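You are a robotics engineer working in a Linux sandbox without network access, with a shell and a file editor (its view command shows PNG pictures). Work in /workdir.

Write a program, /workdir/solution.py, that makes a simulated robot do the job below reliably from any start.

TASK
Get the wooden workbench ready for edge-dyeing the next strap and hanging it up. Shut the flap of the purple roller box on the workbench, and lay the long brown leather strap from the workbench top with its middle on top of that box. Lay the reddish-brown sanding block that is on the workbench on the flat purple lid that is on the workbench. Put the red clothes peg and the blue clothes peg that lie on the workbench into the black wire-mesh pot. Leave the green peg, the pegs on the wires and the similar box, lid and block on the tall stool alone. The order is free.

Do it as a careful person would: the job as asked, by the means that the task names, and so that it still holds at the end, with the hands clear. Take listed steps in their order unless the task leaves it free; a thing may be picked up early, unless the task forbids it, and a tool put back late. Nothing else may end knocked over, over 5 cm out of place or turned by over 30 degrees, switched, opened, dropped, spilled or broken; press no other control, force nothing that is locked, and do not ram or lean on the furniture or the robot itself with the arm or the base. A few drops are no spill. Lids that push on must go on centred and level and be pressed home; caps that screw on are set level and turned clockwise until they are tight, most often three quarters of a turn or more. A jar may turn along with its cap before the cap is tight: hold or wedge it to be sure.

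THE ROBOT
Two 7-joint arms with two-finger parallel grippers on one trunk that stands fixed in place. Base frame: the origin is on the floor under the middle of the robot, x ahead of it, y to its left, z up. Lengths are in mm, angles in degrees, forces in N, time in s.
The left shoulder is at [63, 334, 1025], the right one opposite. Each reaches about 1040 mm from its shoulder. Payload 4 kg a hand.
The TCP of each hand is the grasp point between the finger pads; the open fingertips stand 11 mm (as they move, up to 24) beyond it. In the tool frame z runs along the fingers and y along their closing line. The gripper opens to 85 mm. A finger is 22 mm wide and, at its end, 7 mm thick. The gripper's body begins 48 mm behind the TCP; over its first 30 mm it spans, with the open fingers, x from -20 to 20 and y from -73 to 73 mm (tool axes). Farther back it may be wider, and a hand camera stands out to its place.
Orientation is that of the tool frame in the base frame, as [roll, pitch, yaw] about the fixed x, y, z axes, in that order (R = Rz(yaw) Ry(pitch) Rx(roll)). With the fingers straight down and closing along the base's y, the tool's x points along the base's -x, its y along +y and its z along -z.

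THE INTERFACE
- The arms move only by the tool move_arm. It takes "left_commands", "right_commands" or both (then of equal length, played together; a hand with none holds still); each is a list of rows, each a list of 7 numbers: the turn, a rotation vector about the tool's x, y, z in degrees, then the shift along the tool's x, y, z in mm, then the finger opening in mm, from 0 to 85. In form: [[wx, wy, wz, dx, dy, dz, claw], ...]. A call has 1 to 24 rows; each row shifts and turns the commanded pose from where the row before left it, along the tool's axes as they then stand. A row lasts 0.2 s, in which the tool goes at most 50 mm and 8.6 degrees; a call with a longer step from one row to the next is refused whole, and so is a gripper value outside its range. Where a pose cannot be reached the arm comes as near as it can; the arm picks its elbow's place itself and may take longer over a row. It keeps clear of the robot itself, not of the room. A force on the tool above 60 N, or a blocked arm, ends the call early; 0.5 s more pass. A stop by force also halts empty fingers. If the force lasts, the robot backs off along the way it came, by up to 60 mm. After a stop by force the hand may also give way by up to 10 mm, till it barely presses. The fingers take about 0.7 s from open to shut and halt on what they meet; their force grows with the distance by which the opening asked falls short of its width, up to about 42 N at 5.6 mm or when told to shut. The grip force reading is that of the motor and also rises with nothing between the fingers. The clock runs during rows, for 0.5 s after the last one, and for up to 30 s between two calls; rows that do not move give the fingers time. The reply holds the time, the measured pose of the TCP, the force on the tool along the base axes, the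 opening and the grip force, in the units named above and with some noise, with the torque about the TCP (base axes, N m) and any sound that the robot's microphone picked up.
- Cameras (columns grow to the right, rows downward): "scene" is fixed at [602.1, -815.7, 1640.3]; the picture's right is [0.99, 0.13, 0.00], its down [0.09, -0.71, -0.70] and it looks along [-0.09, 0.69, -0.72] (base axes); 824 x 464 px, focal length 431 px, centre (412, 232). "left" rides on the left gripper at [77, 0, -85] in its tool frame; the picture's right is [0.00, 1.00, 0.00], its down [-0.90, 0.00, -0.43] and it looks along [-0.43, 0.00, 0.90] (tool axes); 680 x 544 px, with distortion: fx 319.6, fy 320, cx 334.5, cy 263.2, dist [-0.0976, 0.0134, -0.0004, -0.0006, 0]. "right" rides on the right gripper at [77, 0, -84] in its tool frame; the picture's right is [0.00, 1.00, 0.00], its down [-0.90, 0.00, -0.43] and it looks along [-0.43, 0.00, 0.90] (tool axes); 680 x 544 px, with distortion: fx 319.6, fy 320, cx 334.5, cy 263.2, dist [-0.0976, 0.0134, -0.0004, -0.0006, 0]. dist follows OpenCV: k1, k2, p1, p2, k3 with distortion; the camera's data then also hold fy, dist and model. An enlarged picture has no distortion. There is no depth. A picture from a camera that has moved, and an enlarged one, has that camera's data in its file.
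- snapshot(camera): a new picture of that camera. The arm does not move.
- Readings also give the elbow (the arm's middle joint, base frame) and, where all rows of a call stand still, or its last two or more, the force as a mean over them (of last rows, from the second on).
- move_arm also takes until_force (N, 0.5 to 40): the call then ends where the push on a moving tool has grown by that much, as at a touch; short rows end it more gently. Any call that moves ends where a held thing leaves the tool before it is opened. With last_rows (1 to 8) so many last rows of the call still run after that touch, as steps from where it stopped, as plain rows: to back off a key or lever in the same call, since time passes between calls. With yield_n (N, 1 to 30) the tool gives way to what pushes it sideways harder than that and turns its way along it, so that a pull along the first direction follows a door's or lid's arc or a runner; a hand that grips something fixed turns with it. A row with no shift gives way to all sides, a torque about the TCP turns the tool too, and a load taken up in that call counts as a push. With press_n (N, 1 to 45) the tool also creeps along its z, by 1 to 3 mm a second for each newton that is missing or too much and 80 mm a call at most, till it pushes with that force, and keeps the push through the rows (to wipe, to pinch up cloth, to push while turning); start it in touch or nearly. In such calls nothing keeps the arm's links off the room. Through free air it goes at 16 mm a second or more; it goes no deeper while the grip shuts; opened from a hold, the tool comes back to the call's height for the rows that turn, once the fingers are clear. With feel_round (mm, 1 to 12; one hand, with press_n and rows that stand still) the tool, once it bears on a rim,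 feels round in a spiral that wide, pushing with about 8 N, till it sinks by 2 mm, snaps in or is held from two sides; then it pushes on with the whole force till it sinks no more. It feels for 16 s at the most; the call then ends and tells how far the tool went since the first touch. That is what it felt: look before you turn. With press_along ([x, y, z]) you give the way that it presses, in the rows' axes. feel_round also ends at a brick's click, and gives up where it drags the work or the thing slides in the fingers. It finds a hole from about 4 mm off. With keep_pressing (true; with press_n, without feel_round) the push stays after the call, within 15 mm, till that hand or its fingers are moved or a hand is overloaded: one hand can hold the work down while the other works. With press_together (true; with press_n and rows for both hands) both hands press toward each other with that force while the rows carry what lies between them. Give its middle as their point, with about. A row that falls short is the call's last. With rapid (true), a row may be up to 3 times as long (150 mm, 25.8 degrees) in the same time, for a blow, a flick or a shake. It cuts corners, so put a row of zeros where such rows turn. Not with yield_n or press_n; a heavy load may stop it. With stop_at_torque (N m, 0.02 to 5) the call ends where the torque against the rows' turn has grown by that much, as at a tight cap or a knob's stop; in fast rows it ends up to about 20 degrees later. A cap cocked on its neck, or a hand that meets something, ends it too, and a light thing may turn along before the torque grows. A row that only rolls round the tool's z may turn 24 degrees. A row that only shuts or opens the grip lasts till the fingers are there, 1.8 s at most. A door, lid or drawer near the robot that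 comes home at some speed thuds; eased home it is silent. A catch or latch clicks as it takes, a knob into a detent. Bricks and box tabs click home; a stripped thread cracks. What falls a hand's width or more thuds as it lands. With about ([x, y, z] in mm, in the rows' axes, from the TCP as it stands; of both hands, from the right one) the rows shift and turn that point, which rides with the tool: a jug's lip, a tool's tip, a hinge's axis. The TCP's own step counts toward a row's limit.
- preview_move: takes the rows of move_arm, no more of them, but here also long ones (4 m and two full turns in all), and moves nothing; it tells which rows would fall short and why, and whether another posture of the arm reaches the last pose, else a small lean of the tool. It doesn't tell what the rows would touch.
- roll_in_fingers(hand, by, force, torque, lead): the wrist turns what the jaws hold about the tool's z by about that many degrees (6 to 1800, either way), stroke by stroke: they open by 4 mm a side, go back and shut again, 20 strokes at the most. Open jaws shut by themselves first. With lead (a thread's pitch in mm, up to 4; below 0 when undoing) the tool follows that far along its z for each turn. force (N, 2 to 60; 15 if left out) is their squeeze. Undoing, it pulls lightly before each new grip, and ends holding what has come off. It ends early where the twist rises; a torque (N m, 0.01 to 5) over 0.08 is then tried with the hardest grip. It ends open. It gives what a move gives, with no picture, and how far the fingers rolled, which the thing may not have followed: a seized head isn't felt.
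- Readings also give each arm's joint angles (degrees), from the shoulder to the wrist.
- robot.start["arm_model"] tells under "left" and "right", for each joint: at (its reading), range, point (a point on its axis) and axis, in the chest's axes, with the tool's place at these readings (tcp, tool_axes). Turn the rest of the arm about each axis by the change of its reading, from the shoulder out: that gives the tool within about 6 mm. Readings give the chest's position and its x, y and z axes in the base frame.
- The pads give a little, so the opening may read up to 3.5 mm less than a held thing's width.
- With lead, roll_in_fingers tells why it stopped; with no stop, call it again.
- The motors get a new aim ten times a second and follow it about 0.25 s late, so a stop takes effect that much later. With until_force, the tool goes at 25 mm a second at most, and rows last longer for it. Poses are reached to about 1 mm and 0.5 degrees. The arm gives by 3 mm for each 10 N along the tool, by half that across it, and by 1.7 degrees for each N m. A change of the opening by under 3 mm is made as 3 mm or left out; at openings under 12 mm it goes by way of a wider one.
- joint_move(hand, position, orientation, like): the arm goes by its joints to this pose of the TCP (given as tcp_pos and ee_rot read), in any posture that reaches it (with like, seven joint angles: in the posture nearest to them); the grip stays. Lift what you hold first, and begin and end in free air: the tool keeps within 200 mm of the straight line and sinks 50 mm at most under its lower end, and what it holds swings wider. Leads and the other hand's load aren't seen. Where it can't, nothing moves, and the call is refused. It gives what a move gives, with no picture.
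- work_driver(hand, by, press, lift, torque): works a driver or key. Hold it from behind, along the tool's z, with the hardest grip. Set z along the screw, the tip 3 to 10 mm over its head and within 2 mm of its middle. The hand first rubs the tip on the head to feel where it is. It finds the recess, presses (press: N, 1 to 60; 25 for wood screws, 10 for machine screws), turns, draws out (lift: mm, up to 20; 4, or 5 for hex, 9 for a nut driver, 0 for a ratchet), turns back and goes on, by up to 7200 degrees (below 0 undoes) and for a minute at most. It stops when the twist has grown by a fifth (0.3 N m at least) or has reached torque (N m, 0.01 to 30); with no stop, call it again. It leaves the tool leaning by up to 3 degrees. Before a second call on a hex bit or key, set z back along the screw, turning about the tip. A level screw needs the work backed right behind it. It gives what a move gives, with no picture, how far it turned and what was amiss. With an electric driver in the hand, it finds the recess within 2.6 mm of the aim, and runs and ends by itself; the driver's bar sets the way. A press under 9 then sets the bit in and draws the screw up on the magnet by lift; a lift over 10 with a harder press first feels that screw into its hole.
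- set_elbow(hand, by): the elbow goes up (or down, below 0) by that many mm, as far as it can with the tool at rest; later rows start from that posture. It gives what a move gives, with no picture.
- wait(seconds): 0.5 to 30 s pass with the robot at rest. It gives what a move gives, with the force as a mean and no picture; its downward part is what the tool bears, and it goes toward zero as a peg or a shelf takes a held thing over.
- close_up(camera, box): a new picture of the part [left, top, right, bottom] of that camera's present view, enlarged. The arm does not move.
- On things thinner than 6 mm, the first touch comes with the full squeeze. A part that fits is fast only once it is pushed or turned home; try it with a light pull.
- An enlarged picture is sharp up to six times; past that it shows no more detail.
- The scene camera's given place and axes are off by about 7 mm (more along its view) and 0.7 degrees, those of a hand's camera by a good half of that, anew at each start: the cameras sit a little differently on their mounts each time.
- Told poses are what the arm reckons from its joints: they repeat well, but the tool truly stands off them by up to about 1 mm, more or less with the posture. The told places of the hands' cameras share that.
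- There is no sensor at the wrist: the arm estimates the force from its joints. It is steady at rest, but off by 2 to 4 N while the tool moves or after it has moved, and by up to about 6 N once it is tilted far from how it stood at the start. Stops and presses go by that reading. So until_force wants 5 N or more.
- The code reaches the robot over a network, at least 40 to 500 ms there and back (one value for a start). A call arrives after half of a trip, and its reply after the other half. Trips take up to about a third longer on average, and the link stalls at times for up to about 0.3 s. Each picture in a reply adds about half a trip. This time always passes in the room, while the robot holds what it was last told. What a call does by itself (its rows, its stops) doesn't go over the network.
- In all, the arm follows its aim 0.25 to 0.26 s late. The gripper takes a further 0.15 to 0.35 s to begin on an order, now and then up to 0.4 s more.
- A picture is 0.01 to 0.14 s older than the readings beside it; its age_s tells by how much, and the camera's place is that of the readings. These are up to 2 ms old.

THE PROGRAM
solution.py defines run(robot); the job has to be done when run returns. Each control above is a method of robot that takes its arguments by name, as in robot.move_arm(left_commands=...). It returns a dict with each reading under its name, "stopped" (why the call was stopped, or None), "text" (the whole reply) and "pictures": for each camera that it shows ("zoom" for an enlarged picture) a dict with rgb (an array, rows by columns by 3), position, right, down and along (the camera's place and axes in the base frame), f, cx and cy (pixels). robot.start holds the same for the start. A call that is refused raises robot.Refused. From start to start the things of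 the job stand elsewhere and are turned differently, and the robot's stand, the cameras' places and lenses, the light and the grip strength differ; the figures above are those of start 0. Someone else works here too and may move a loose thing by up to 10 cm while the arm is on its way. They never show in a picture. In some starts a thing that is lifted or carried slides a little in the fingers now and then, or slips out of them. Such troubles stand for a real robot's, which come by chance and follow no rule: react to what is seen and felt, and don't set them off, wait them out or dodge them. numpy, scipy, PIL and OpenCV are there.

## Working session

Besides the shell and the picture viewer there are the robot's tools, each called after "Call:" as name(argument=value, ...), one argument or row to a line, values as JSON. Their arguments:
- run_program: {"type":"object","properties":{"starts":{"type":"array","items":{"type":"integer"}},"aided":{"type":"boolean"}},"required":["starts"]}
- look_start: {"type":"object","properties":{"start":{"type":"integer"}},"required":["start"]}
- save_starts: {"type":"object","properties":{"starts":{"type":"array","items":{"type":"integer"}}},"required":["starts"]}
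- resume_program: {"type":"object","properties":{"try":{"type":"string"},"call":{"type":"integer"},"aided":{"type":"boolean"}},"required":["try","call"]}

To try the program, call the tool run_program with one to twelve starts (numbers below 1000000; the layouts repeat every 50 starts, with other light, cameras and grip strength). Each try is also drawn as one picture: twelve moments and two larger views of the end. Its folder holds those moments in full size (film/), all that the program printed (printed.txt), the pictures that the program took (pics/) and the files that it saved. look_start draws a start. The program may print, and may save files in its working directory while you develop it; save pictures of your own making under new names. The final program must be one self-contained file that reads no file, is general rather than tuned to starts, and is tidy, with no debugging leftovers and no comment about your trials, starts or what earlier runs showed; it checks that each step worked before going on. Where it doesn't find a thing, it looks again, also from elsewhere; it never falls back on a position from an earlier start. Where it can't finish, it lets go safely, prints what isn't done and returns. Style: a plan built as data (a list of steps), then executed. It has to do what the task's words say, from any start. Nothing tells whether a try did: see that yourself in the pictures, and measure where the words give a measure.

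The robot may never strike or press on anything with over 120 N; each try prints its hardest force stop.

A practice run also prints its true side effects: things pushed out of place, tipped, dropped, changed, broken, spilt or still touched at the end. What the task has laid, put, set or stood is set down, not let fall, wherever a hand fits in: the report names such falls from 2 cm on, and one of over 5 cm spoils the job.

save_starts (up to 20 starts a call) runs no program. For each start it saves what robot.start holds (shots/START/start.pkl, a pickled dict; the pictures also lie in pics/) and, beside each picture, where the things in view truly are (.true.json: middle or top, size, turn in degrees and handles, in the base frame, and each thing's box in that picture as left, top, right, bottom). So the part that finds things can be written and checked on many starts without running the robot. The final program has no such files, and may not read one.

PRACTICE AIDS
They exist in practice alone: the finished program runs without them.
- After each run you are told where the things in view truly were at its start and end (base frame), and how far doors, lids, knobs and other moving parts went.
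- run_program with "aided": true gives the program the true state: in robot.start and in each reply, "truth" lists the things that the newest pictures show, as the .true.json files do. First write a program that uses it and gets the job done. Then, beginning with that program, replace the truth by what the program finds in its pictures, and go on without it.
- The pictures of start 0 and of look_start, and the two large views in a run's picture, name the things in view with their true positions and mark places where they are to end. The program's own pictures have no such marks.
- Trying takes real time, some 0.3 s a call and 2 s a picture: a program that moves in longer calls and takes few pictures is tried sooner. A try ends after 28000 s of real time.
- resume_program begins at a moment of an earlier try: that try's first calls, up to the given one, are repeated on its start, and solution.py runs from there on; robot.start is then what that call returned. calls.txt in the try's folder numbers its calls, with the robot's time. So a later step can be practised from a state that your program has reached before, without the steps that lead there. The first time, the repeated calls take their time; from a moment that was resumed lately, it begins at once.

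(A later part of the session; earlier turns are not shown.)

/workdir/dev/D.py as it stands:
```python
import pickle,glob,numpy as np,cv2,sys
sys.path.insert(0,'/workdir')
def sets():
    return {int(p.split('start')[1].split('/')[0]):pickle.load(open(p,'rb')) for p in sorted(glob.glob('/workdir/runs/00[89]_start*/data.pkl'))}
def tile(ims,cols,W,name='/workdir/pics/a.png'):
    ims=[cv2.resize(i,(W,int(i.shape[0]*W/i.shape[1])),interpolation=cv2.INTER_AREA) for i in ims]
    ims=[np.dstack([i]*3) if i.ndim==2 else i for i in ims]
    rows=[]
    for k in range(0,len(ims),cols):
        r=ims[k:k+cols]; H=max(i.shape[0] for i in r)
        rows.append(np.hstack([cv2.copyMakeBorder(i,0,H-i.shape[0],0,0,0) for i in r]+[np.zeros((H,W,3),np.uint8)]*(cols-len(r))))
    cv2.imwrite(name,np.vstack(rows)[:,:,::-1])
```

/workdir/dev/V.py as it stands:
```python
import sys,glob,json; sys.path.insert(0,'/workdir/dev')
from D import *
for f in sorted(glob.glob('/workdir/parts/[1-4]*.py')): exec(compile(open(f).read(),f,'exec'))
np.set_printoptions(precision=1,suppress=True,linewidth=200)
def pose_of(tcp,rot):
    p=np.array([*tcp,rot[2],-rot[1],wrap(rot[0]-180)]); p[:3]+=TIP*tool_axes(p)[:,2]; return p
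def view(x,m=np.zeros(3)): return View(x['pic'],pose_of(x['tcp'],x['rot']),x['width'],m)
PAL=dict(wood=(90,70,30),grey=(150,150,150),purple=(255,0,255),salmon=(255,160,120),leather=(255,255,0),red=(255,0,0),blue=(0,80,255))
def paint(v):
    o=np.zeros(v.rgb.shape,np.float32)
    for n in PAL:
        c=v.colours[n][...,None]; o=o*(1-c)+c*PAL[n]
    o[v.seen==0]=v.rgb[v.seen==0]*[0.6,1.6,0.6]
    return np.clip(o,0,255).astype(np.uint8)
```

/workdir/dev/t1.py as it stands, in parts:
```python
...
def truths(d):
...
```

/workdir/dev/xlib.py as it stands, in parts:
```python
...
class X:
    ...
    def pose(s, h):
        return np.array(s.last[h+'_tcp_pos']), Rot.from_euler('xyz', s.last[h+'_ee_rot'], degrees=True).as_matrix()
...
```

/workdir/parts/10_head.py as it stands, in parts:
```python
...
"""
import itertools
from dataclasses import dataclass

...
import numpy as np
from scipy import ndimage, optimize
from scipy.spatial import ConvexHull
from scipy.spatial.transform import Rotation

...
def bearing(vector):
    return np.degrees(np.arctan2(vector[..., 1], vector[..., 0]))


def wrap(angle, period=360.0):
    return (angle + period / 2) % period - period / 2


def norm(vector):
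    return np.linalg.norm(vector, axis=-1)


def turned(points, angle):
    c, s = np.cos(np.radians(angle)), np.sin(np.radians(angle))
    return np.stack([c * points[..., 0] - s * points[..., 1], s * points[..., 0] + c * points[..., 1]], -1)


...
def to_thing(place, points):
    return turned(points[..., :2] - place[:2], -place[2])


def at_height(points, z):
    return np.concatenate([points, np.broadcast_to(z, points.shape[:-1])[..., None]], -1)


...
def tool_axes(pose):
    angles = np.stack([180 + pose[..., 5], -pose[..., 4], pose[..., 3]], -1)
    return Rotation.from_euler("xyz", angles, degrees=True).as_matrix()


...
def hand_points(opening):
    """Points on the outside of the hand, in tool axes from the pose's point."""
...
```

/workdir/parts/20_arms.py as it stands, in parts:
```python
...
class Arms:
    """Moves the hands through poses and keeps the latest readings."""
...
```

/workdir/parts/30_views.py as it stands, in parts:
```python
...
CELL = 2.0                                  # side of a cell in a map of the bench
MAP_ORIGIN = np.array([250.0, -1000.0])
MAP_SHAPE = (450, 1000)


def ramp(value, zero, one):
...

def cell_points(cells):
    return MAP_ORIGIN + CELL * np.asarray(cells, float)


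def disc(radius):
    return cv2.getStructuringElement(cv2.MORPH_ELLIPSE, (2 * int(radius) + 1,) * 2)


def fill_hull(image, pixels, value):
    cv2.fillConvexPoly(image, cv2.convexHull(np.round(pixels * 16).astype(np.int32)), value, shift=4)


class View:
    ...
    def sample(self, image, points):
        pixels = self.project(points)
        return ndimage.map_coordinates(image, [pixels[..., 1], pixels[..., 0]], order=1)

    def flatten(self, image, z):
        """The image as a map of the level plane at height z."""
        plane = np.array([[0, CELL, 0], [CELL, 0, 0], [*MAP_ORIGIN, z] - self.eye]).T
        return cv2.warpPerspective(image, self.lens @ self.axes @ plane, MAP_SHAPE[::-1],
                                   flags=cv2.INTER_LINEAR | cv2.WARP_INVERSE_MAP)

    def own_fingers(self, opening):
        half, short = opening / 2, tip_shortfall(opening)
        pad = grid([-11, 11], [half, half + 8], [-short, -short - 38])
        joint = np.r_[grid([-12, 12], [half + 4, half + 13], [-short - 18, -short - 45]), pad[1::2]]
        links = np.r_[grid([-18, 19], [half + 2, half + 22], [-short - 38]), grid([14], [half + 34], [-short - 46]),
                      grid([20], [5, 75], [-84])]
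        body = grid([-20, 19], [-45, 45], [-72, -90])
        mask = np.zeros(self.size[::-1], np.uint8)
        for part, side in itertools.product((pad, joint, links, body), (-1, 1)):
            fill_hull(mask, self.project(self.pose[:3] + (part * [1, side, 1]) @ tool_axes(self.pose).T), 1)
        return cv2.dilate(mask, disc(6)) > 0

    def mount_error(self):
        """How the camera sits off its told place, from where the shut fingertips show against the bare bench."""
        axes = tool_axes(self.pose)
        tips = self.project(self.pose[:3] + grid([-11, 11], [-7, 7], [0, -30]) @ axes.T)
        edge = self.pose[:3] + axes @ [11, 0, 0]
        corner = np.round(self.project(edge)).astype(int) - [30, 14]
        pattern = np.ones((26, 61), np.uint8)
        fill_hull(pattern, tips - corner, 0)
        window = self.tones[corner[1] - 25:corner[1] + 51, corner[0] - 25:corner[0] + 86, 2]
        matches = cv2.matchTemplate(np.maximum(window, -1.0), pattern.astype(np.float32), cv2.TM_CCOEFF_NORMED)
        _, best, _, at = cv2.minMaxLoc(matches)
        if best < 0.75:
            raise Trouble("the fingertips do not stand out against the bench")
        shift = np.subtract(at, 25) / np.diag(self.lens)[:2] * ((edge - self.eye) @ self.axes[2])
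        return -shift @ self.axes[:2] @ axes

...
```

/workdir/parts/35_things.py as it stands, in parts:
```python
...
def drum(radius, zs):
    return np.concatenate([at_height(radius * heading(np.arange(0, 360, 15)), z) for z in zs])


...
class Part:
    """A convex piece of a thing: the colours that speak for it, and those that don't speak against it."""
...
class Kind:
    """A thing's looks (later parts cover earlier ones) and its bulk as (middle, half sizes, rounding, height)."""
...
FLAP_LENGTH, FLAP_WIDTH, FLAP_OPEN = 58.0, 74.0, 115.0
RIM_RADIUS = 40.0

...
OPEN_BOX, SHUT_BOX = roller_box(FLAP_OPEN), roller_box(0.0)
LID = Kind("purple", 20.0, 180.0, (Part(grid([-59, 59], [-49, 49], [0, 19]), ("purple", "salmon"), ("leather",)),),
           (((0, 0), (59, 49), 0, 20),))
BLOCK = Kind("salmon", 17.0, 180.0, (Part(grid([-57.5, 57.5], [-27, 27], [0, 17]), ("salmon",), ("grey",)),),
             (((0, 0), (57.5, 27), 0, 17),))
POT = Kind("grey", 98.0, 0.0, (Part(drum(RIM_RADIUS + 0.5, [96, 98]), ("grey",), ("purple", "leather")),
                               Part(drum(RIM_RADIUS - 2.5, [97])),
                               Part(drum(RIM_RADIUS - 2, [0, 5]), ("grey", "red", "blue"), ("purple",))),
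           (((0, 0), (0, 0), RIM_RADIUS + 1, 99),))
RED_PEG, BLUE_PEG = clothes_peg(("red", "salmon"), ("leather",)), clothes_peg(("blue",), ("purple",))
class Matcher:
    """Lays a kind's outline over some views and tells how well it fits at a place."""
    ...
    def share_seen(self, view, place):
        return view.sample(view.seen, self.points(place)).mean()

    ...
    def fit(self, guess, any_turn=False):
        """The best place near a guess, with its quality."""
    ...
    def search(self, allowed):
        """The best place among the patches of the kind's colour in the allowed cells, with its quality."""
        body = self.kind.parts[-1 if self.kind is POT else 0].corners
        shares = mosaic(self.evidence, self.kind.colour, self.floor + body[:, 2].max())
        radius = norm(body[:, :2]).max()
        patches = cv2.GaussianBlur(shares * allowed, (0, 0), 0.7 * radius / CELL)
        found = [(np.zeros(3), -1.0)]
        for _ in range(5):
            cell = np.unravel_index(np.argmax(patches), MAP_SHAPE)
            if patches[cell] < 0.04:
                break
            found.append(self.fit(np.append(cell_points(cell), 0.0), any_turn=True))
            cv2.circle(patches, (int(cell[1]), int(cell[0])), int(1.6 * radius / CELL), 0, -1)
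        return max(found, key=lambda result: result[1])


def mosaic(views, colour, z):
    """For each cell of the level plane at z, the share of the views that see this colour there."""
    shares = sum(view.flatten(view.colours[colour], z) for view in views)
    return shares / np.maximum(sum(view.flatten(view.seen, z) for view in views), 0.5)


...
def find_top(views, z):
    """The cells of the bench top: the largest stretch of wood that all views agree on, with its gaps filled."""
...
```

```bash
cd /workdir && cat dev/e4.py dev/xlib.py; cat runs/007_start17/printed.txt | cut -c1-260 | head -70
```

```text
def hd(a): return np.array([np.cos(np.radians(a)),np.sin(np.radians(a)),0])
Z=np.array([0,0,1.])
def run(robot):
    x=X(robot)
    box=x.thing('roller box'); s=np.array(x.thing('19 mm leather strap')['centre'])
    x.unwind('left'); x.unwind('right'); h='right'
    x.both(([620,330,1080],down(0,15,0)),([620,-250,1080],down(0,15,0)))
    u=hd(box['yaw']); v=hd(box['yaw']+90); c=np.array(box['centre']); c[2]=831
    hinge=c-53*u+7*v
    R=down(box['yaw']-90 if 0<box['yaw'] else box['yaw']+90) if 0 else down((box['yaw']+90)%180-90)
    def tip(a,z): return hinge+a*u+(z+24)*Z
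    x.go(h,tip(-50,120),R,g=0); x.go(h,tip(-50,35),R); x.go(h,tip(40,35),R,step=10); x.go(h,tip(40,-8),R,step=4,until_force=8); x.go(h,tip(40,160),R)
    w=40; R=down(0,24,0); lo=R@[-9,0,24]
    P={'left':s+[8,390,0],'right':s+[8,-390,0]}
    T={k:np.array([*(P[k]-lo)[:2],803-low(R,w)[2]]) for k in P}
    x.both((T['left']+[-20,0,140],R,w),(T['right']+[-20,0,140],R,w))
    x.both((T['left']+[0,0,8],R),(T['right']+[0,0,8],R))
    for k in P: x.go(k,T[k]+[0,0,-10],R,step=3,until_force=6)
    rows=[[0,0,0,0,0,0,w]]*2+[[0,0,0,0,0,0,0]]*6
    x.last=robot.move_arm(left_commands=rows,right_commands=rows,press_n=10)
    for k in P: x.grip[k]=0; x.show(k,'pinch')
    x.both((T['left']+[0,-25,200],R),(T['right']+[0,25,200],R),step=20)
    x.snap('scene')
    x.both((T['left']+[0,20,200],R),(T['right']+[0,-20,200],R),step=4,until_force=5,tag='taut')
    x.snap('scene'); x.snap('left'); x.snap('right')
    half=np.linalg.norm(x.pose('left')[0]-x.pose('right')[0])/2; print('half',half)
    aL,aR=64,-72
    mid=(aL+aR+180)/2
    def ends(aL,aR,r,z):
        out=[]
        for a,yaw in((aL,aL-90),(aR,aR+90)):
            Rk=down(yaw,20,yaw); p=c+r*hd(a); p[2]=z
            out.append((p-Rk@[-9,0,24],Rk))
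        return out
    x.both(*ends(mid,mid-180,half-12,1020),step=25); x.snap('scene')
    x.both(*ends(mid,mid-180,half-20,930),step=15); x.snap('scene')
    x.both(*ends(aL,aR,half-20,925),step=10); x.snap('scene')
    x.both(*ends(aL,aR,half-12,860),step=10); x.snap('scene')
    x.both(*ends(aL,aR,half-10,808),step=10); x.snap('scene')
    x.both((None,None,40),(None,None,40)); 
    x.both(*ends(aL,aR,half-10,1000),step=20); x.snap('scene')
    robot.wait(seconds=5); x.snap('scene')
import numpy as np, cv2, json, pickle, time
from scipy.spatial.transform import Rotation as Rot
np.set_printoptions(precision=1, suppress=True, linewidth=200)
def rv(v): return Rot.from_rotvec(v, degrees=True).as_matrix()
def torv(R): return Rot.from_matrix(R).as_rotvec(degrees=True)
def down(yaw, lean=0., toward=0.):
    """tool x heading yaw; fingers leaned by lean toward heading 'toward'"""
    R = rv([0,0,yaw]) @ rv([180,0,0])
    a = np.radians(toward)
    return rv(lean*np.array([np.sin(a), -np.cos(a), 0])) @ R
class X:
    def __init__(s, robot):
        s.r = robot; s.last = robot.start; s.grip = {h: robot.start[h+'_grip_width'] for h in ('left','right')}
        s.grip = {h: min(85., max(0., g)) for h, g in s.grip.items()}
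        s.truth = robot.start.get('truth'); s.n=0
    def pose(s, h):
        return np.array(s.last[h+'_tcp_pos']), Rot.from_euler('xyz', s.last[h+'_ee_rot'], degrees=True).as_matrix()
    def rows(s, p0, R0, p1, R1, g, step, n=None):
        w = torv(R0.T@R1); d = p1-p0
        if n is None: n = max(1, int(np.ceil(max(np.linalg.norm(d)/step, np.linalg.norm(w)/8.4))))
        out=[]; R=R0
        for i in range(n):
            out.append([*(w/n), *(R.T@d/n), g]); R = R@rv(w/n)
        return [[float(x) for x in r] for r in out]
    def show(s, h, tag=''):
        L=s.last
        print(tag, h, 't',L['time_s'], 'p',L[h+'_tcp_pos'],'r', L[h+'_ee_rot'],'F', L[h+'_ft_force'],'w', L[h+'_grip_width'], L[h+'_grip_force'],'q', np.round(L[h+'_joint angles']).astype(int).tolist(), L['stopped'] or '', [l for l in L['text'].split('\n') if 'sound' in l.lower() or 'heard' in l.lower()] or '')
    def go(s, h, p=None, R=None, g=None, step=45, tag='', **kw):
        p0,R0 = s.pose(h)
        p = p0 if p is None else np.array(p,float); R = R0 if R is None else R
        if g is not None: s.grip[h]=g
        rows = s.rows(p0,R0,p,R,s.grip[h],step)
        for i in range(0,len(rows),24):
            s.last = s.r.move_arm(**{h+'_commands': rows[i:i+24]}, **kw)
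            if s.last['stopped']: break
        s.show(h, tag)
        return s.last
    def both(s, L, Rr, step=45, tag='', **kw):
        P={}
        for h,t in (('left',L),('right',Rr)):
            p0,R0=s.pose(h); P[h]=(p0,R0,np.array(t[0],float) if t[0] is not None else p0, t[1] if t[1] is not None else R0)
            if len(t)>2: s.grip[h]=t[2]
        n=max(len(s.rows(*P[h],0,step)) for h in P)
        rows={h:s.rows(*P[h],s.grip[h],step,n) for h in P}
        for i in range(0,n,24):
            s.last = s.r.move_arm(**{h+'_commands': rows[h][i:i+24] for h in P}, **kw)
            if s.last['stopped']: break
        for h in P: s.show(h,tag)
    def unwind(s,h,yaw=0):
        p,R=s.pose(h); q7=s.last[h+'_joint angles'][6]
        sign = -1 if q7>0 else 1
        rows=[[0,0,sign*22.5*s.dir7(h),0,0,0,s.grip[h]]]*8
        s.last=s.r.move_arm(**{h+'_commands':rows}); s.show(h,'unwind')
    def dir7(s,h): return 1 if h=='left' else -1
    def snap(s,c): return s.r.snapshot(camera=c)['pictures'][c]
    def zoom(s, pt, half=60, cam='scene'):
        P = s.r.start['pictures'].get(cam) if cam=='scene' and 'scene' in s.r.start['pictures'] else s.snap(cam)
        d=np.array(pt)-P['position']; z=d@P['along']
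        u=P['cx']+P['f']*(d@P['right'])/z; v=P['cy']+P['f']*(d@P['down'])/z
        H,W=P['rgb'].shape[:2]; u=np.clip(u,half*1.5,W-half*1.5); v=np.clip(v,half,H-half)
        return s.r.close_up(camera=cam, box=[int(u-half*1.5),int(v-half),int(u+half*1.5),int(v+half)])
    def thing(s,name,k=0):
        T=s.truth['things'] if isinstance(s.truth,dict) else s.truth
        return [t for t in T if t['name']==name][k]
def ext(w): return 24-57.15*(1-np.sqrt(1-((w/2-6)/57.15)**2))
def low(R,w):
    c=np.array([[sx*11,sy*(w/2+t),ext(w)] for sx in(-1,1) for sy in(-1,1) for t in(0,7)])@R.T
    return c[np.argmin(c[:,2])]
unwind left t 3.7 p [362.8, 99.4, 1181.5] r [-180.0, 0.0, 0.2] F [0.5, -0.7, -0.9] w 85.0 0.0 q [69, 11, 42, 72, -7, 100, -29]  
unwind right t 7.7 p [320.3, -197.1, 1216.1] r [-179.9, -0.1, 0.0] F [0.5, -1.9, 0.2] w 85.0 0.0 q [44, -2, 16, 77, 1, 105, -28]  
 left t 10.8 p [619.8, 329.3, 1080.9] r [-180.0, -14.8, -0.1] F [0.4, 0.2, 0.7] w 85.0 0.1 q [27, 27, 45, 73, -23, 73, 17]  
 right t 10.8 p [619.2, -249.4, 1080.2] r [179.9, -14.9, 0.1] F [1.6, -0.2, -1.8] w 85.0 0.1 q [23, 25, 23, 72, -9, 70, -2]  
 right t 14.4 p [646.9, -261.1, 974.0] r [-179.9, 0.1, 87.8] F [-0.2, -1.1, -0.7] w 0.0 24.7 q [7, 42, 1, 58, 0, 80, 82]  
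 right t 15.6 p [646.5, -258.5, 890.9] r [180.0, 0.1, 87.8] F [-0.9, -0.1, 0.6] w 0.0 24.1 q [7, 46, 0, 67, 0, 68, 81]  
 right t 18.1 p [648.7, -170.0, 888.9] r [-179.9, -0.1, 88.2] F [-0.7, -0.8, -1.2] w 0.0 24.6 q [15, 48, 0, 61, 0, 70, 73]  
 right t 21.0 p [650.8, -169.3, 860.2] r [179.9, -0.2, 88.2] F [-1.2, -0.9, 1.0] w 0.0 20.0 q [16, 50, 1, 63, -1, 66, 74] stopped in row 11 (right hand): the force on the tool changed by as much as was asked; the commanded pose now lies on the row's line, as f
 right t 22.5 p [648.1, -170.9, 1015.3] r [-180.0, 0.1, 87.7] F [1.1, 0.6, -1.9] w 0.0 23.7 q [15, 44, 1, 46, 0, 90, 73]  
 left t 25.9 p [871.6, 474.5, 968.0] r [-179.9, -24.2, 0.0] F [-0.8, -2.3, 1.6] w 39.9 0.1 q [-11, 71, 37, 2, -41, 84, 12]  
 right t 25.9 p [873.0, -303.8, 967.3] r [179.8, -24.0, 0.1] F [0.1, 0.2, -2.2] w 39.9 0.0 q [5, 63, 15, 21, -14, 73, 1]  
 left t 27.4 p [893.7, 474.4, 839.4] r [179.9, -24.2, -0.1] F [-0.5, -0.5, 0.4] w 39.9 0.0 q [-7, 76, 34, 17, -41, 67, 18]  
 right t 27.4 p [892.9, -304.5, 835.5] r [-179.6, -24.0, -0.1] F [-0.1, 0.7, -3.4] w 39.9 0.0 q [5, 70, 14, 29, -14, 58, 2]  
 left t 29.4 p [893.4, 474.2, 826.4] r [180.0, -23.9, 0.0] F [-1.0, -1.3, 0.8] w 39.9 0.0 q [-7, 76, 34, 18, -41, 66, 19] stopped in row 7 (left hand): the force on the tool changed by as much as was asked; the commanded pose now lies on the row's line, as far
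 right t 31.3 p [892.9, -304.5, 826.9] r [-179.7, -24.1, -0.1] F [-0.1, -1.3, -0.1] w 39.9 0.3 q [5, 71, 14, 29, -14, 57, 2] stopped in row 6 (right hand): the force on the tool changed by as much as was asked; the commanded pose now lies on the row's line, as
pinch left t 34.5 p [898.8, 465.6, 827.9] r [179.4, -24.7, -0.4] F [-0.9, -7.9, 10.9] w 3.1 30.3 q [-7, 77, 34, 16, -41, 66, 18]  
pinch right t 34.5 p [898.8, -296.8, 828.9] r [-179.3, -24.7, 0.1] F [-3.3, 5.4, 9.1] w 2.4 29.7 q [5, 72, 14, 27, -14, 57, 2]  
 left t 36.7 p [893.8, 464.4, 889.3] r [179.9, -24.1, 0.0] F [0.3, -2.5, 0.9] w 3.1 29.9 q [-10, 77, 44, 2, -49, 78, 12]  
 right t 36.7 p [895.1, -292.0, 903.2] r [-179.9, -23.5, -0.1] F [0.7, 4.5, -1.2] w 2.4 29.6 q [4, 72, 15, 12, -14, 73, -1]  
taut left t 41.9 p [889.4, 465.1, 927.3] r [179.5, -25.0, -0.2] F [-0.3, -7.4, 0.4] w 3.1 30.1 q [-10, 74, 67, 2, -72, 80, 12]  
taut right t 41.9 p [892.2, -297.7, 946.1] r [-179.5, -24.2, 0.1] F [-0.1, 8.4, -3.1] w 2.4 30.3 q [3, 73, 27, 2, -26, 82, -2]  
half 381.5183874992135
 left t 47.8 p [686.1, 218.4, 1041.5] r [-179.0, -19.9, -3.7] F [0.3, -3.0, 2.2] w 3.1 29.7 q [46, 47, 78, 69, -53, 77, 25]  
 right t 47.8 p [633.0, -531.8, 1052.2] r [179.1, -19.7, -4.1] F [-0.1, 2.8, -2.2] w 2.4 30.0 q [-6, 29, 28, 73, -22, 64, 31]  
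 left t 50.3 p [682.5, 204.0, 954.9] r [180.0, -20.0, -3.7] F [0.7, -1.3, 0.6] w 2.8 29.7 q [48, 51, 74, 80, -59, 66, 30]  
 right t 50.3 p [632.5, -517.5, 954.5] r [179.7, -20.0, -3.8] F [0.0, 1.2, -1.3] w 2.4 30.1 q [-6, 32, 24, 86, -26, 48, 36]  
 left t 54.2 p [815.8, 166.8, 950.9] r [-179.9, -20.1, -26.2] F [0.1, -1.0, 0.3] w 2.8 29.5 q [24, 63, 61, 35, -62, 80, 33]  
 right t 54.2 p [768.1, -501.3, 951.3] r [-179.9, -20.3, 17.7] F [0.6, -0.4, -2.2] w 2.1 29.7 q [-13, 52, 16, 48, -28, 68, 47]  
 left t 56.7 p [818.7, 175.4, 886.3] r [-179.9, -20.1, -26.1] F [0.7, 0.1, 1.5] w 2.8 29.7 q [26, 66, 60, 43, -65, 73, 38]  
 right t 56.7 p [771.7, -507.8, 885.2] r [-179.8, -19.8, 18.0] F [0.8, -1.9, -1.7] w 2.1 30.1 q [-14, 56, 15, 51, -28, 61, 50]  
 left t 59.0 p [820.4, 177.2, 833.9] r [179.9, -19.8, -25.9] F [-0.1, 0.1, 3.3] w 2.8 30.1 q [26, 70, 60, 46, -68, 69, 41]  
 right t 59.0 p [772.2, -509.9, 834.3] r [-179.8, -19.8, 18.1] F [0.6, 0.3, 1.4] w 2.1 29.5 q [-13, 59, 15, 54, -31, 55, 53]  
 left t 60.9 p [820.2, 177.8, 833.6] r [179.9, -19.8, -25.9] F [-0.5, -0.4, 2.6] w 39.9 0.1 q [26, 70, 60, 46, -68, 69, 41]  
 right t 60.9 p [771.8, -510.1, 833.9] r [-179.9, -19.8, 18.1] F [0.3, 0.2, 0.6] w 40.2 0.2 q [-13, 59, 15, 55, -31, 55, 53]  
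 left t 63.8 p [820.1, 176.7, 1025.0] r [180.0, -19.9, -25.9] F [-1.2, -1.3, 2.0] w 39.9 0.1 q [13, 64, 60, 8, -64, 93, 19]  
 right t 63.8 p [771.5, -510.0, 1025.3] r [-179.9, -19.9, 18.1] F [0.9, 0.0, -1.2] w 39.9 0.1 q [-15, 53, 17, 31, -27, 82, 42]  
```

```bash
cd /workdir && cat runs/006_start3/printed.txt | cut -c1-220 | head -60; python3 -c "
exec(open('dev/V.py').read())
S=sets(); st=S[9]['start']
class R: start=st
A=Arms(R); print(A.shoulder,A.span,A.wrist); print(st['text'][:1500])"
```

```text
unwind right t 3.6 p [355.1, -123.4, 1174.1] r [-179.7, -0.2, -0.3] F [-1.2, -2.0, -1.6] w 85.0 0.1 q [86, 9, 64, 78, -8, 98, -25]  
 right t 5.6 p [620.9, -249.9, 1080.1] r [180.0, -14.5, 0.1] F [-0.7, -0.3, -1.1] w 85.0 0.0 q [41, 31, 57, 72, -29, 76, 13]  
 right t 8.3 p [541.6, 119.0, 972.0] r [-179.9, -0.5, -79.0] F [-0.3, -0.6, 1.7] w 0.0 22.2 q [58, 61, 66, 33, -54, 102, -106]  
 right t 9.3 p [541.9, 119.3, 891.4] r [-179.7, -0.1, -78.9] F [-0.4, -0.8, 0.5] w 0.0 21.2 q [62, 64, 64, 46, -54, 90, -100]  
a-30 right t 10.8 p [547.4, 100.2, 889.1] r [179.8, 0.4, -78.9] F [-1.3, 0.0, 0.2] w 0.0 21.8 q [61, 64, 65, 50, -55, 90, -97]  
a-20 right t 11.9 p [547.2, 89.7, 890.1] r [179.9, -0.1, -78.9] F [-1.4, -0.8, -0.4] w 0.0 22.0 q [62, 63, 65, 52, -54, 89, -95]  
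a-10 right t 12.9 p [550.3, 80.9, 890.1] r [-179.6, 0.0, -78.9] F [-1.5, -0.7, 0.2] w 0.0 22.2 q [62, 62, 65, 54, -54, 88, -94]  
a0 right t 14.2 p [551.4, 70.1, 890.0] r [179.8, -0.1, -79.4] F [-1.5, 0.4, 0.0] w 0.0 21.8 q [61, 62, 65, 55, -53, 88, -93]  
a10 right t 15.1 p [553.8, 60.1, 889.5] r [179.8, -0.1, -78.9] F [-1.3, -0.1, 0.0] w 0.0 21.9 q [61, 62, 65, 56, -53, 87, -91]  
a20 right t 16.1 p [555.9, 50.9, 891.0] r [-179.7, 0.4, -78.9] F [-1.3, -1.0, -0.2] w 0.0 22.0 q [61, 61, 65, 59, -53, 86, -89]  
 right t 17.7 p [559.3, 31.3, 889.3] r [179.8, -0.2, -78.9] F [-1.9, -1.5, -0.1] w 0.0 22.0 q [60, 60, 65, 61, -52, 86, -87]  
 right t 20.6 p [558.8, 31.2, 859.9] r [-179.8, -0.1, -78.9] F [-1.1, -0.8, -0.6] w 0.0 21.6 q [61, 62, 65, 64, -54, 82, -85] stopped in row 11 (right hand): the force on the tool changed by as much as was asked; the com
: [[1.0, 0.0, 0.0], [0.0, 1.0, 0.0], [0.0, 0.0, 1.0]]
heard: click
stopped in row 11 (right hand): the force on the tool changed by as much as was asked; the commanded pose now lies on the row's line, as far along as the tool got
 right t 21.9 p [559.4, 30.8, 975.5] r [180.0, -0.1, -79.3] F [-0.8, -1.4, 1.1] w 0.0 22.1 q [58, 56, 67, 51, -50, 96, -91]  
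 right t 24.6 p [690.0, -127.5, 955.0] r [179.8, 0.2, -71.8] F [-0.5, -0.9, -0.3] w 39.9 0.0 q [32, 62, 62, 35, -52, 99, -73]  
 right t 25.8 p [690.8, -128.6, 826.2] r [-179.8, -0.1, -72.2] F [-0.2, 0.0, -0.1] w 39.9 0.1 q [37, 68, 61, 51, -54, 83, -66]  
 right t 27.2 p [690.5, -129.1, 826.0] r [-179.8, 0.0, -72.2] F [-0.7, -0.9, -1.0] w 26.2 27.0 q [37, 68, 61, 51, -54, 83, -66]  
 right t 28.7 p [689.9, -129.0, 966.1] r [179.8, -0.1, -71.8] F [-0.5, -0.3, -0.2] w 26.2 26.6 q [31, 61, 62, 33, -52, 101, -74]  
 right t 31.3 p [513.8, -308.4, 965.2] r [-179.9, 0.1, -72.2] F [0.1, -0.9, -1.5] w 26.2 26.7 q [46, 39, 74, 93, -38, 77, -38]  
 right t 35.9 p [514.5, -307.5, 880.7] r [-179.9, 0.1, -71.8] F [-0.8, -1.4, 1.6] w 26.2 26.7 q [43, 45, 68, 101, -46, 67, -33] stopped in row 20 (right hand): the force on the tool changed by as much as was asked; the c
 right t 37.6 p [511.8, -308.0, 924.9] r [179.8, 0.1, -72.2] F [-0.9, 0.0, -0.8] w 26.2 27.1 q [44, 41, 70, 97, -41, 72, -37]  
 right t 38.7 p [511.8, -308.0, 924.9] r [179.8, 0.1, -72.2] F [-0.9, -0.1, -0.7] w 35.3 0.0 q [44, 41, 70, 97, -41, 72, -37]  ['heard: thud']
 right t 39.7 p [512.3, -307.6, 1000.3] r [-179.5, -0.2, -71.8] F [-1.0, -0.2, 0.9] w 35.3 0.2 q [47, 36, 75, 90, -36, 81, -41]  
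: [[1.0, 0.0, 0.0001], [0.0, 1.0, -0.0001], [-0.0001, 0.0001, 1.0]]
 right t 41.8 p [678.8, -214.7, 992.7] r [179.1, -55.3, -71.7] F [0.8, -2.1, 1.4] w 35.3 0.2 q [57, 74, 86, 52, -21, 84, -76]  
 right t 43.1 p [678.3, -212.2, 854.7] r [-179.8, -55.0, -72.0] F [1.2, 0.0, 0.7] w 35.3 0.1 q [59, 85, 82, 59, -27, 74, -83]  
 right t 44.5 p [678.3, -213.2, 823.9] r [-179.8, -54.9, -71.9] F [0.9, -1.2, 0.5] w 35.3 0.0 q [59, 87, 81, 59, -28, 72, -85]  
 right t 46.0 p [678.3, -213.3, 824.1] r [-179.9, -54.4, -71.9] F [0.9, -1.1, 1.5] w 10.1 26.7 q [59, 87, 81, 59, -28, 72, -84]  ['heard: thud']
 right t 47.5 p [678.1, -213.4, 994.9] r [179.9, -55.0, -72.1] F [0.8, -0.9, 1.2] w 10.1 27.1 q [57, 73, 86, 53, -21, 83, -76]  
 right t 50.2 p [511.1, -301.0, 989.3] r [179.9, -0.3, -71.6] F [-0.4, 0.0, -0.3] w 10.1 26.5 q [47, 37, 74, 91, -36, 80, -41]  
 right t 55.4 p [511.4, -301.1, 887.2] r [-179.9, -0.2, -71.9] F [0.3, -0.2, 0.2] w 10.1 26.6 q [44, 44, 68, 101, -44, 67, -35] stopped in row 22 (right hand): the force on the tool changed by as much as was asked; the c
 right t 56.4 p [511.2, -301.2, 893.5] r [-179.9, 0.3, -71.9] F [0.6, -0.5, 0.3] w 10.1 26.6 q [44, 43, 68, 100, -44, 68, -35]  
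 right t 57.6 p [511.2, -301.2, 893.5] r [-179.9, 0.3, -71.9] F [0.6, -0.5, 0.3] w 25.5 0.0 q [44, 43, 68, 100, -44, 68, -35]  
 right t 58.8 p [512.1, -300.7, 1007.6] r [-180.0, -0.3, -72.3] F [0.1, -1.5, -0.3] w 25.5 0.1 q [48, 36, 75, 88, -35, 82, -43]  
{'left': array([  59.9,  329.9, 1024.9]), 'right': array([  59.9, -330.1, 1024.9])} {'left': np.float64(728.3125594611756), 'right': np.float64(728.2412472484209)} {'left': np.float64(333.50016155084637), 'right': np.float64(333.50132471445096)}
time_s: 0.0
left_tcp_pos: [331.9, 550.4, 1141.4]
left_ee_rot: [-180.0, 0.0, 180.0]
left_ft_force: [0.0, 0.0, 0.0]
left_wrist_torque: [0.0, 0.0, 0.0]
left_grip_width: 85.2
left_grip_force: 0.1
left_joint angles: [-31.4, 4.7, 8.8, 84.1, -0.7, 91.3, -139.8]
left_elbow: [86.9, 353.1, 1444.1]
right_tcp_pos: [399.2, -227.8, 1141.9]
right_ee_rot: [180.0, 0.2, -179.8]
right_ft_force: [0.0, 0.0, 0.0]
right_wrist_torque: [0.0, 0.0, 0.0]
right_grip_width: 85.2
right_grip_force: 0.1
right_joint angles: [-40.6, 19.7, -81.1, 81.7, 19.7, 94.7, 142.0]
right_elbow: [155.9, -426.1, 1423.0]
chest position: [-0.1, -0.1, 1024.9]
chest axes: [[1.0, 0.0, 0.0], [0.0, 1.0, 0.0], [0.0, 0.0, 1.0]]
```

```bash
cd /workdir && python3 - <<'EOF'
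s=open('parts/35_things.py').read()
s=s.replace('''POT = Kind("grey", 98.0, 0.0, (Part(drum(RIM_RADIUS + 0.5, [96, 98]), ("grey",), ("purple", "leather")),
                               Part(drum(RIM_RADIUS - 2.5, [97])),
                               Part(drum(RIM_RADIUS - 2, [0, 5]), ("grey", "red", "blue"), ("purple",))),
           (((0, 0), (0, 0), RIM_RADIUS + 1, 99),))''','''POT = Kind("grey", 98.0, 0.0, (Part(drum(POT_RADIUS + 0.5, [96, 98]), ("grey",), ("purple", "leather")),
                               Part(drum(POT_RADIUS - 2.5, [97])),
                               Part(drum(POT_RADIUS, [0, 6]), ("grey", "red", "salmon", "blue"), ("purple", "leather"))),
           (((0, 0), (0, 0), POT_RADIUS + 1, 99),))''')
s=s.replace('RIM_RADIUS = 40.0','POT_RADIUS = 41.0\nSTRAP_LENGTH, STRAP_WIDTH = 880.0, 19.0')
s=s.replace('''            found.append(self.fit(np.append(cell_points(cell), 0.0), any_turn=True))
''','''            place, quality = self.fit(np.append(cell_points(cell), 0.0), any_turn=True)
            if map_value(allowed, place[:2]):
                found.append((place, quality))
''')
s+='''

def trace_strap(views, z, allowed):
    """The centre line of what shows of the strap, from right to left, a point every few millimetres."""
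    band = ((mosaic(views, "leather", z) > 0.45) & allowed).astype(np.uint8)
    points = cell_points(np.argwhere(cv2.morphologyEx(band, cv2.MORPH_OPEN, np.ones((4, 4)))))
    if len(points) < 300:
        return None

    def densest(values, span):
        values = np.sort(values)
        counts = np.searchsorted(values, values + span) - np.arange(len(values))
        return counts.max(), values[counts.argmax()] + span / 2

    angle = max(np.arange(0.0, 180.0), key=lambda a: densest(turned(points, -a)[:, 1], 1.6 * STRAP_WIDTH)[0])
    along, across = turned(points, -angle).T
    inside = abs(across - densest(across, 1.6 * STRAP_WIDTH)[1]) < STRAP_WIDTH
    for _ in range(4):
        curve = np.polynomial.Polynomial.fit(along[inside], across[inside], 1 + int(np.ptp(along[inside]) / 220))
        inside = abs(across - curve(along)) < 0.75 * STRAP_WIDTH
        inside &= abs(along - densest(along[inside], STRAP_LENGTH + 20)[1]) <= STRAP_LENGTH / 2 + 10
    stations = np.arange(along[inside].min(), along[inside].max() + 1, CELL)
    return turned(np.c_[stations, curve(stations)], angle) if len(stations) > 50 else None
'''
open('parts/35_things.py','w').write(s)

s=open('parts/30_views.py').read()
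s=s.replace('''def disc(radius):''','''def map_value(cells, points):
    index = np.clip(np.round((points - MAP_ORIGIN) / CELL).astype(int), 0, np.subtract(MAP_SHAPE, 1))
    return cells[index[..., 0], index[..., 1]]


def disc(radius):''')
s=s.replace('''MAP_SHAPE = (450, 1000)
''','''MAP_SHAPE = (450, 1000)
MAP_POINTS = MAP_ORIGIN + CELL * np.stack(np.indices(MAP_SHAPE), -1)
''')
s=s.replace('''def cell_points(cells):
    return MAP_ORIGIN + CELL * np.asarray(cells, float)


''','')
s=s.replace('''    def own_fingers(self, opening):''','''    def as_if_at(self, pose):
        """The same picture as if taken with the hand at another pose: right for whatever rides in the hand."""
        turn = tool_axes(pose) @ tool_axes(self.pose).T
        view = copy.copy(self)
        view.pose, view.eye, view.axes = pose, pose[:3] + turn @ (self.eye - self.pose[:3]), self.axes @ turn.T
        return view

    def without(self, pixels):
        """The same view with the hull of these pixels blanked out."""
        mask = np.ones_like(self.seen)
        fill_hull(mask, pixels, 0)
        mask = cv2.erode(mask, disc(10))
        view = copy.copy(self)
        view.seen, view.colours = self.seen * mask, {name: share * mask for name, share in self.colours.items()}
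        return view

    def own_fingers(self, opening):''')
s=s.replace("edge = self.pose[:3] + axes @ [11, 0, 0]","edge = self.pose[:3] + axes @ [11, 0, 0]")
open('parts/30_views.py','w').write(s)
s=open('parts/35_things.py').read()
s=s.replace("cell_points(cell)","MAP_POINTS[cell]").replace("points = cell_points(np.argwhere(cv2.morphologyEx(band, cv2.MORPH_OPEN, np.ones((4, 4)))))","points = MAP_POINTS[cv2.morphologyEx(band, cv2.MORPH_OPEN, np.ones((3, 3))) > 0]")
open('parts/35_things.py','w').write(s)
s=open('parts/10_head.py').read()
s=s.replace("import itertools\n","import copy\nimport itertools\n").replace("from scipy import ndimage, optimize\nfrom scipy.spatial import ConvexHull\n","from scipy import ndimage\n")
open('parts/10_head.py','w').write(s)
EOF
cat > parts/40_bench.py <<'EOF'


# ---------------------------------------------------------------- what is where

PEGS = {"red peg": RED_PEG, "blue peg": BLUE_PEG}
FAIR_MATCH = 0.2


@dataclass
class Thing:
    kind: Kind
    place: np.ndarray
    floor: float

    @property
    def top(self):
        return self.floor + self.kind.height

    def gap(self, points):
        """Distance of points from the thing, below zero inside; points without a height are seen from above."""
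        local = to_thing(self.place, points)
        gaps = []
        for middle, half, rounding, height in self.kind.bulk:
            out = abs(local - middle) - half
            gap = norm(np.maximum(out, 0)) + np.minimum(out.max(-1), 0) - rounding
            gaps.append(gap if points.shape[-1] == 2 else np.maximum(gap, points[..., 2] - self.floor - height))
        return np.min(gaps, axis=0)


@dataclass
class Strap:
    """The part of the strap's centre line that shows, with each point's distance from the strap's middle."""
    line: np.ndarray
    offsets: np.ndarray

    def at(self, offset):
        return np.stack([np.interp(offset, self.offsets, self.line[:, axis]) for axis in (0, 1)], -1)

    def square(self, offset):
        """The heading across the strap, away from the robot."""
        return bearing(self.at(offset + 25) - self.at(offset - 25)) - 90


class Bench:
    """The bench top and the latest known places of the things on it."""

    TOOL_ROW = 55.0         # the bench's other gear begins about this far behind the strap

    def __init__(self, views, height):
        self.height = height
        top = find_top(views, height)
        self.inset = CELL * (ndimage.distance_transform_edt(top) - ndimage.distance_transform_edt(~top))
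        self.back = None
        self.things, self.potted, self.strap, self.strap_on_box = {}, set(), None, False

    def work_area(self):
        return (self.inset > 0) & (MAP_POINTS[..., 0] < (self.back or np.inf))

    def free_of(self, names):
        cells = self.work_area()
        for name in self.things.keys() & set(names):
            cells &= self.things[name].gap(MAP_POINTS) > 5
        return cells

    def support(self, point, names):
        """Height of what lies under a point."""
        under = [self.things[name] for name in names if name in self.things]
        return max([thing.top for thing in under if thing.gap(point) < 0], default=self.height)

    def locate(self, name, kinds, views, cells):
        """Looks for a thing in these cells; gives it with its quality."""
        found = []
        for kind in kinds:
            matcher = Matcher(kind, views, self.height)
            place, quality = matcher.search(cells)
            floor = self.support(place[:2], {"block": ("lid", "box")}.get(name, ("lid", "box", "block") * (name in PEGS)))
            if floor > self.height:
                matcher = Matcher(kind, views, floor)
                place, quality = matcher.fit(place)
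            found.append((Thing(kind, place, floor), quality))
        return max(found, key=lambda result: result[1])

    def take_stock(self, views):
        """Finds everything afresh; gives the names of what it could not find."""
        self.things = {}
        self.find_strap(views)
        if self.back is None and self.strap is not None:
            self.back = self.strap.line[:, 0].mean() + self.TOOL_ROW
        wanted = [("lid", [LID], ()), ("box", [OPEN_BOX, SHUT_BOX], ("lid",)), ("pot", [POT], ("lid", "box")),
                  ("block", [BLOCK], ("pot",))] + [(name, [kind], ("pot", "block")) for name, kind in PEGS.items()]
        for name, kinds, apart_from in wanted:
            if name in PEGS and self.check_pot(views, name):
                continue
            thing, quality = self.locate(name, kinds, views, self.free_of(apart_from))
            if quality > FAIR_MATCH:
                self.things[name] = thing
        self.strap_on_box = self.strap_lies_on_box(views)
        missing = [name for name, _, _ in wanted if name not in self.things and name not in self.potted]
        return missing + ["strap"] * (self.strap is None)

    def follow(self, views, name, least_seen=0.4):
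        """Renews a thing's place from views that should show it; tells whether they do."""
        thing = self.things[name]
        matcher = Matcher(thing.kind, views, thing.floor)
        if max(matcher.share_seen(view, thing.place) for view in views) < least_seen:
            return False
        place, quality = matcher.fit(thing.place)
        moved = thing
        if quality < 0.45 or norm(place[:2] - thing.place[:2]) > 12:
            others = [other for other in ("lid", "box", "pot") if other != name and name in ("lid", "box", "pot")]
            cells = self.free_of(others) & (norm(MAP_POINTS - thing.place[:2]) < 150)
            elsewhere, other_quality = self.locate(name, [thing.kind], views, cells)
            if other_quality > quality + 0.1:
                moved, place, quality = elsewhere, elsewhere.place, other_quality
        if quality > FAIR_MATCH:
            self.things[name] = Thing(thing.kind, place, moved.floor)
        return quality > FAIR_MATCH

    def check_pot(self, views, name):
        """Notes and tells whether this peg shows on the pot's floor."""
        self.potted.discard(name)
        if "pot" in self.things:
            inside = self.things["pot"].gap(MAP_POINTS) < -3
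            areas = [view.flatten(view.colours[PEGS[name].colour], self.height + 12)[inside].sum() * CELL ** 2
                     for view in views if view.sample(view.seen, at_height(MAP_POINTS[inside], self.height)).mean() > 0.9]
            if areas and np.median(areas) > 60:
                self.potted.add(name)
                self.things.pop(name, None)
        return name in self.potted

    def find_strap(self, views):
        line = trace_strap(views, self.height + 2, self.work_area())
        self.strap = None
        if line is not None:
            run = np.r_[0, np.cumsum(norm(np.diff(line, axis=0)))]
            hidden = np.where(map_value(self.inset, line[[0, -1]]) < 25, 1.0, 1e-3)
            beyond_right = (STRAP_LENGTH - run[-1]) * hidden[0] / hidden.sum()
            if run[-1] > STRAP_LENGTH / 2:
                self.strap = Strap(line, run + beyond_right - STRAP_LENGTH / 2)

    def strap_lies_on_box(self, views):
        if self.strap is None or "box" not in self.things:
            return False
        box = self.things["box"]
        leather = mosaic(views, "leather", box.top + 4)[box.gap(MAP_POINTS) < 0].mean()
        return bool(box.gap(self.strap.at(0.0)) < -15 and leather > 0.05)

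    def clearance(self, poses, opening, ignore=()):
        """The least distance of the hand at these poses from the things and from the gear at the back."""
        points = poses[..., None, :3] + hand_points(opening) @ tool_axes(poses).swapaxes(-1, -2)
        rise = points[..., 2] - self.height
        gaps = [self.back + np.clip(rise - 60, 0, 40) - points[..., 0]]
        gaps += [thing.gap(points) for name, thing in self.things.items() if name not in ignore]
        return np.min(gaps, axis=(0, -1))
EOF
cat > dev/t5.py <<'EOF'
exec(open('/workdir/dev/t1.py').read().split("if __name__")[0])
AL={'lid':'roller box lid','box':'roller box','block':'sanding block','pot':'pen pot','red peg':'red','blue peg':'blue'}
for k,d in S.items():
    V=[view(x) for x in d['data']]; t0=time.time(); T,(sx,sy)=truths(d)
    B=Bench(V[:6],800.); miss=B.take_stock(V[:6]); o=f'{k:2d} {miss} '
    for n,t in B.things.items():
        e=t.place-T[AL[n]][1]; e[2]=wrap(e[2],t.kind.symmetry or 1e-3)
        o+=f'| {n}{"S" if t.kind is SHUT_BOX else ""} {e[0]:.0f},{e[1]:.0f},{e[2]:.0f} '
    print(o,'strap',B.strap.at(0.)-[sx,sy],B.strap.line[[0,-1]].ravel()-[sx,sy,sx,sy],B.potted,B.strap_on_box,f'{time.time()-t0:.1f}')
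EOF
python3 dev/t5.py
```

```text
 1 [] | lid -0,-1,0 | box -1,1,-1 | pot -0,-1,-0 | block 3,-1,-0 | red peg 1,-0,1 | blue peg -0,-1,2  strap [-9.4  0.1] [   8.8 -437.    11.   437. ] set() False 4.5
 0 [] | lid -5,6,0 | box -4,4,0 | pot -5,-10,0 | block -1,4,0 | red peg -3,-1,2 | blue peg -4,2,2  strap [-13.3   1. ] [   6.  -439.     6.1  441. ] set() False 3.8
15 [] | lid -7,3,-1 | box -4,2,-2 | pot 1,3,0 | block 0,1,0 | red peg 1,-6,1 | blue peg 0,-2,2  strap [-14.8  -5.2] [   9.3 -445.    -0.7  435. ] set() False 4.6
19 [] | lid -1,2,0 | box 1,7,-2 | pot -4,2,0 | block -5,3,-0 | red peg -1,-1,0 | blue peg -0,1,0  strap [-10.2  -0.1] [   5.8 -439.     1.4  439. ] set() False 3.9
 3 [] | lid -0,2,0 | box -4,3,-2 | pot -3,-1,0 | block -3,7,-0 | red peg -0,-2,2 | blue peg -1,-0,2  strap [-9.9 -1. ] [   6.9 -439.     7.1  437. ] set() False 3.9
52 ['blue peg'] | lid 4,4,-1 | box -2,0,-2 | pot -4,-6,0 | block 10,3,-0 | red peg -2,-4,1  strap [-4. -2.] [   5.4 -443.1   13.9  438.9] set() False 3.3
55 [] | lid 0,3,-0 | box 0,5,-2 | pot -2,5,0 | block -3,4,0 | red peg -1,3,-0 | blue peg 0,1,0  strap [-6.8  4. ] [   5.8 -437.     7.   445. ] set() False 3.2
61 [] | lid -4,6,1 | box -4,2,-1 | pot -3,4,0 | block -2,5,0 | red peg -3,4,0 | blue peg -3,3,1  strap [-11.7   5. ] [   2.8 -433.1    7.5  442.9] set() False 4.1
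 8 [] | lid -2,1,-1 | box -7,0,-0 | pot -3,-2,0 | block -2,-0,2 | red peg -4,-1,0 | blue peg -3,-1,1  strap [-13.3  -2. ] [   3.1 -439.     3.1  435. ] set() False 3.9
 9 [] | lid 1,1,0 | box 6,-4,-1 | pot 6,-4,0 | block 4,2,0 | red peg 8,-6,0 | blue peg 8,-6,2  strap [-9.6 -4.2] [  15.3 -445.     4.4  437. ] set() False 3.8
```

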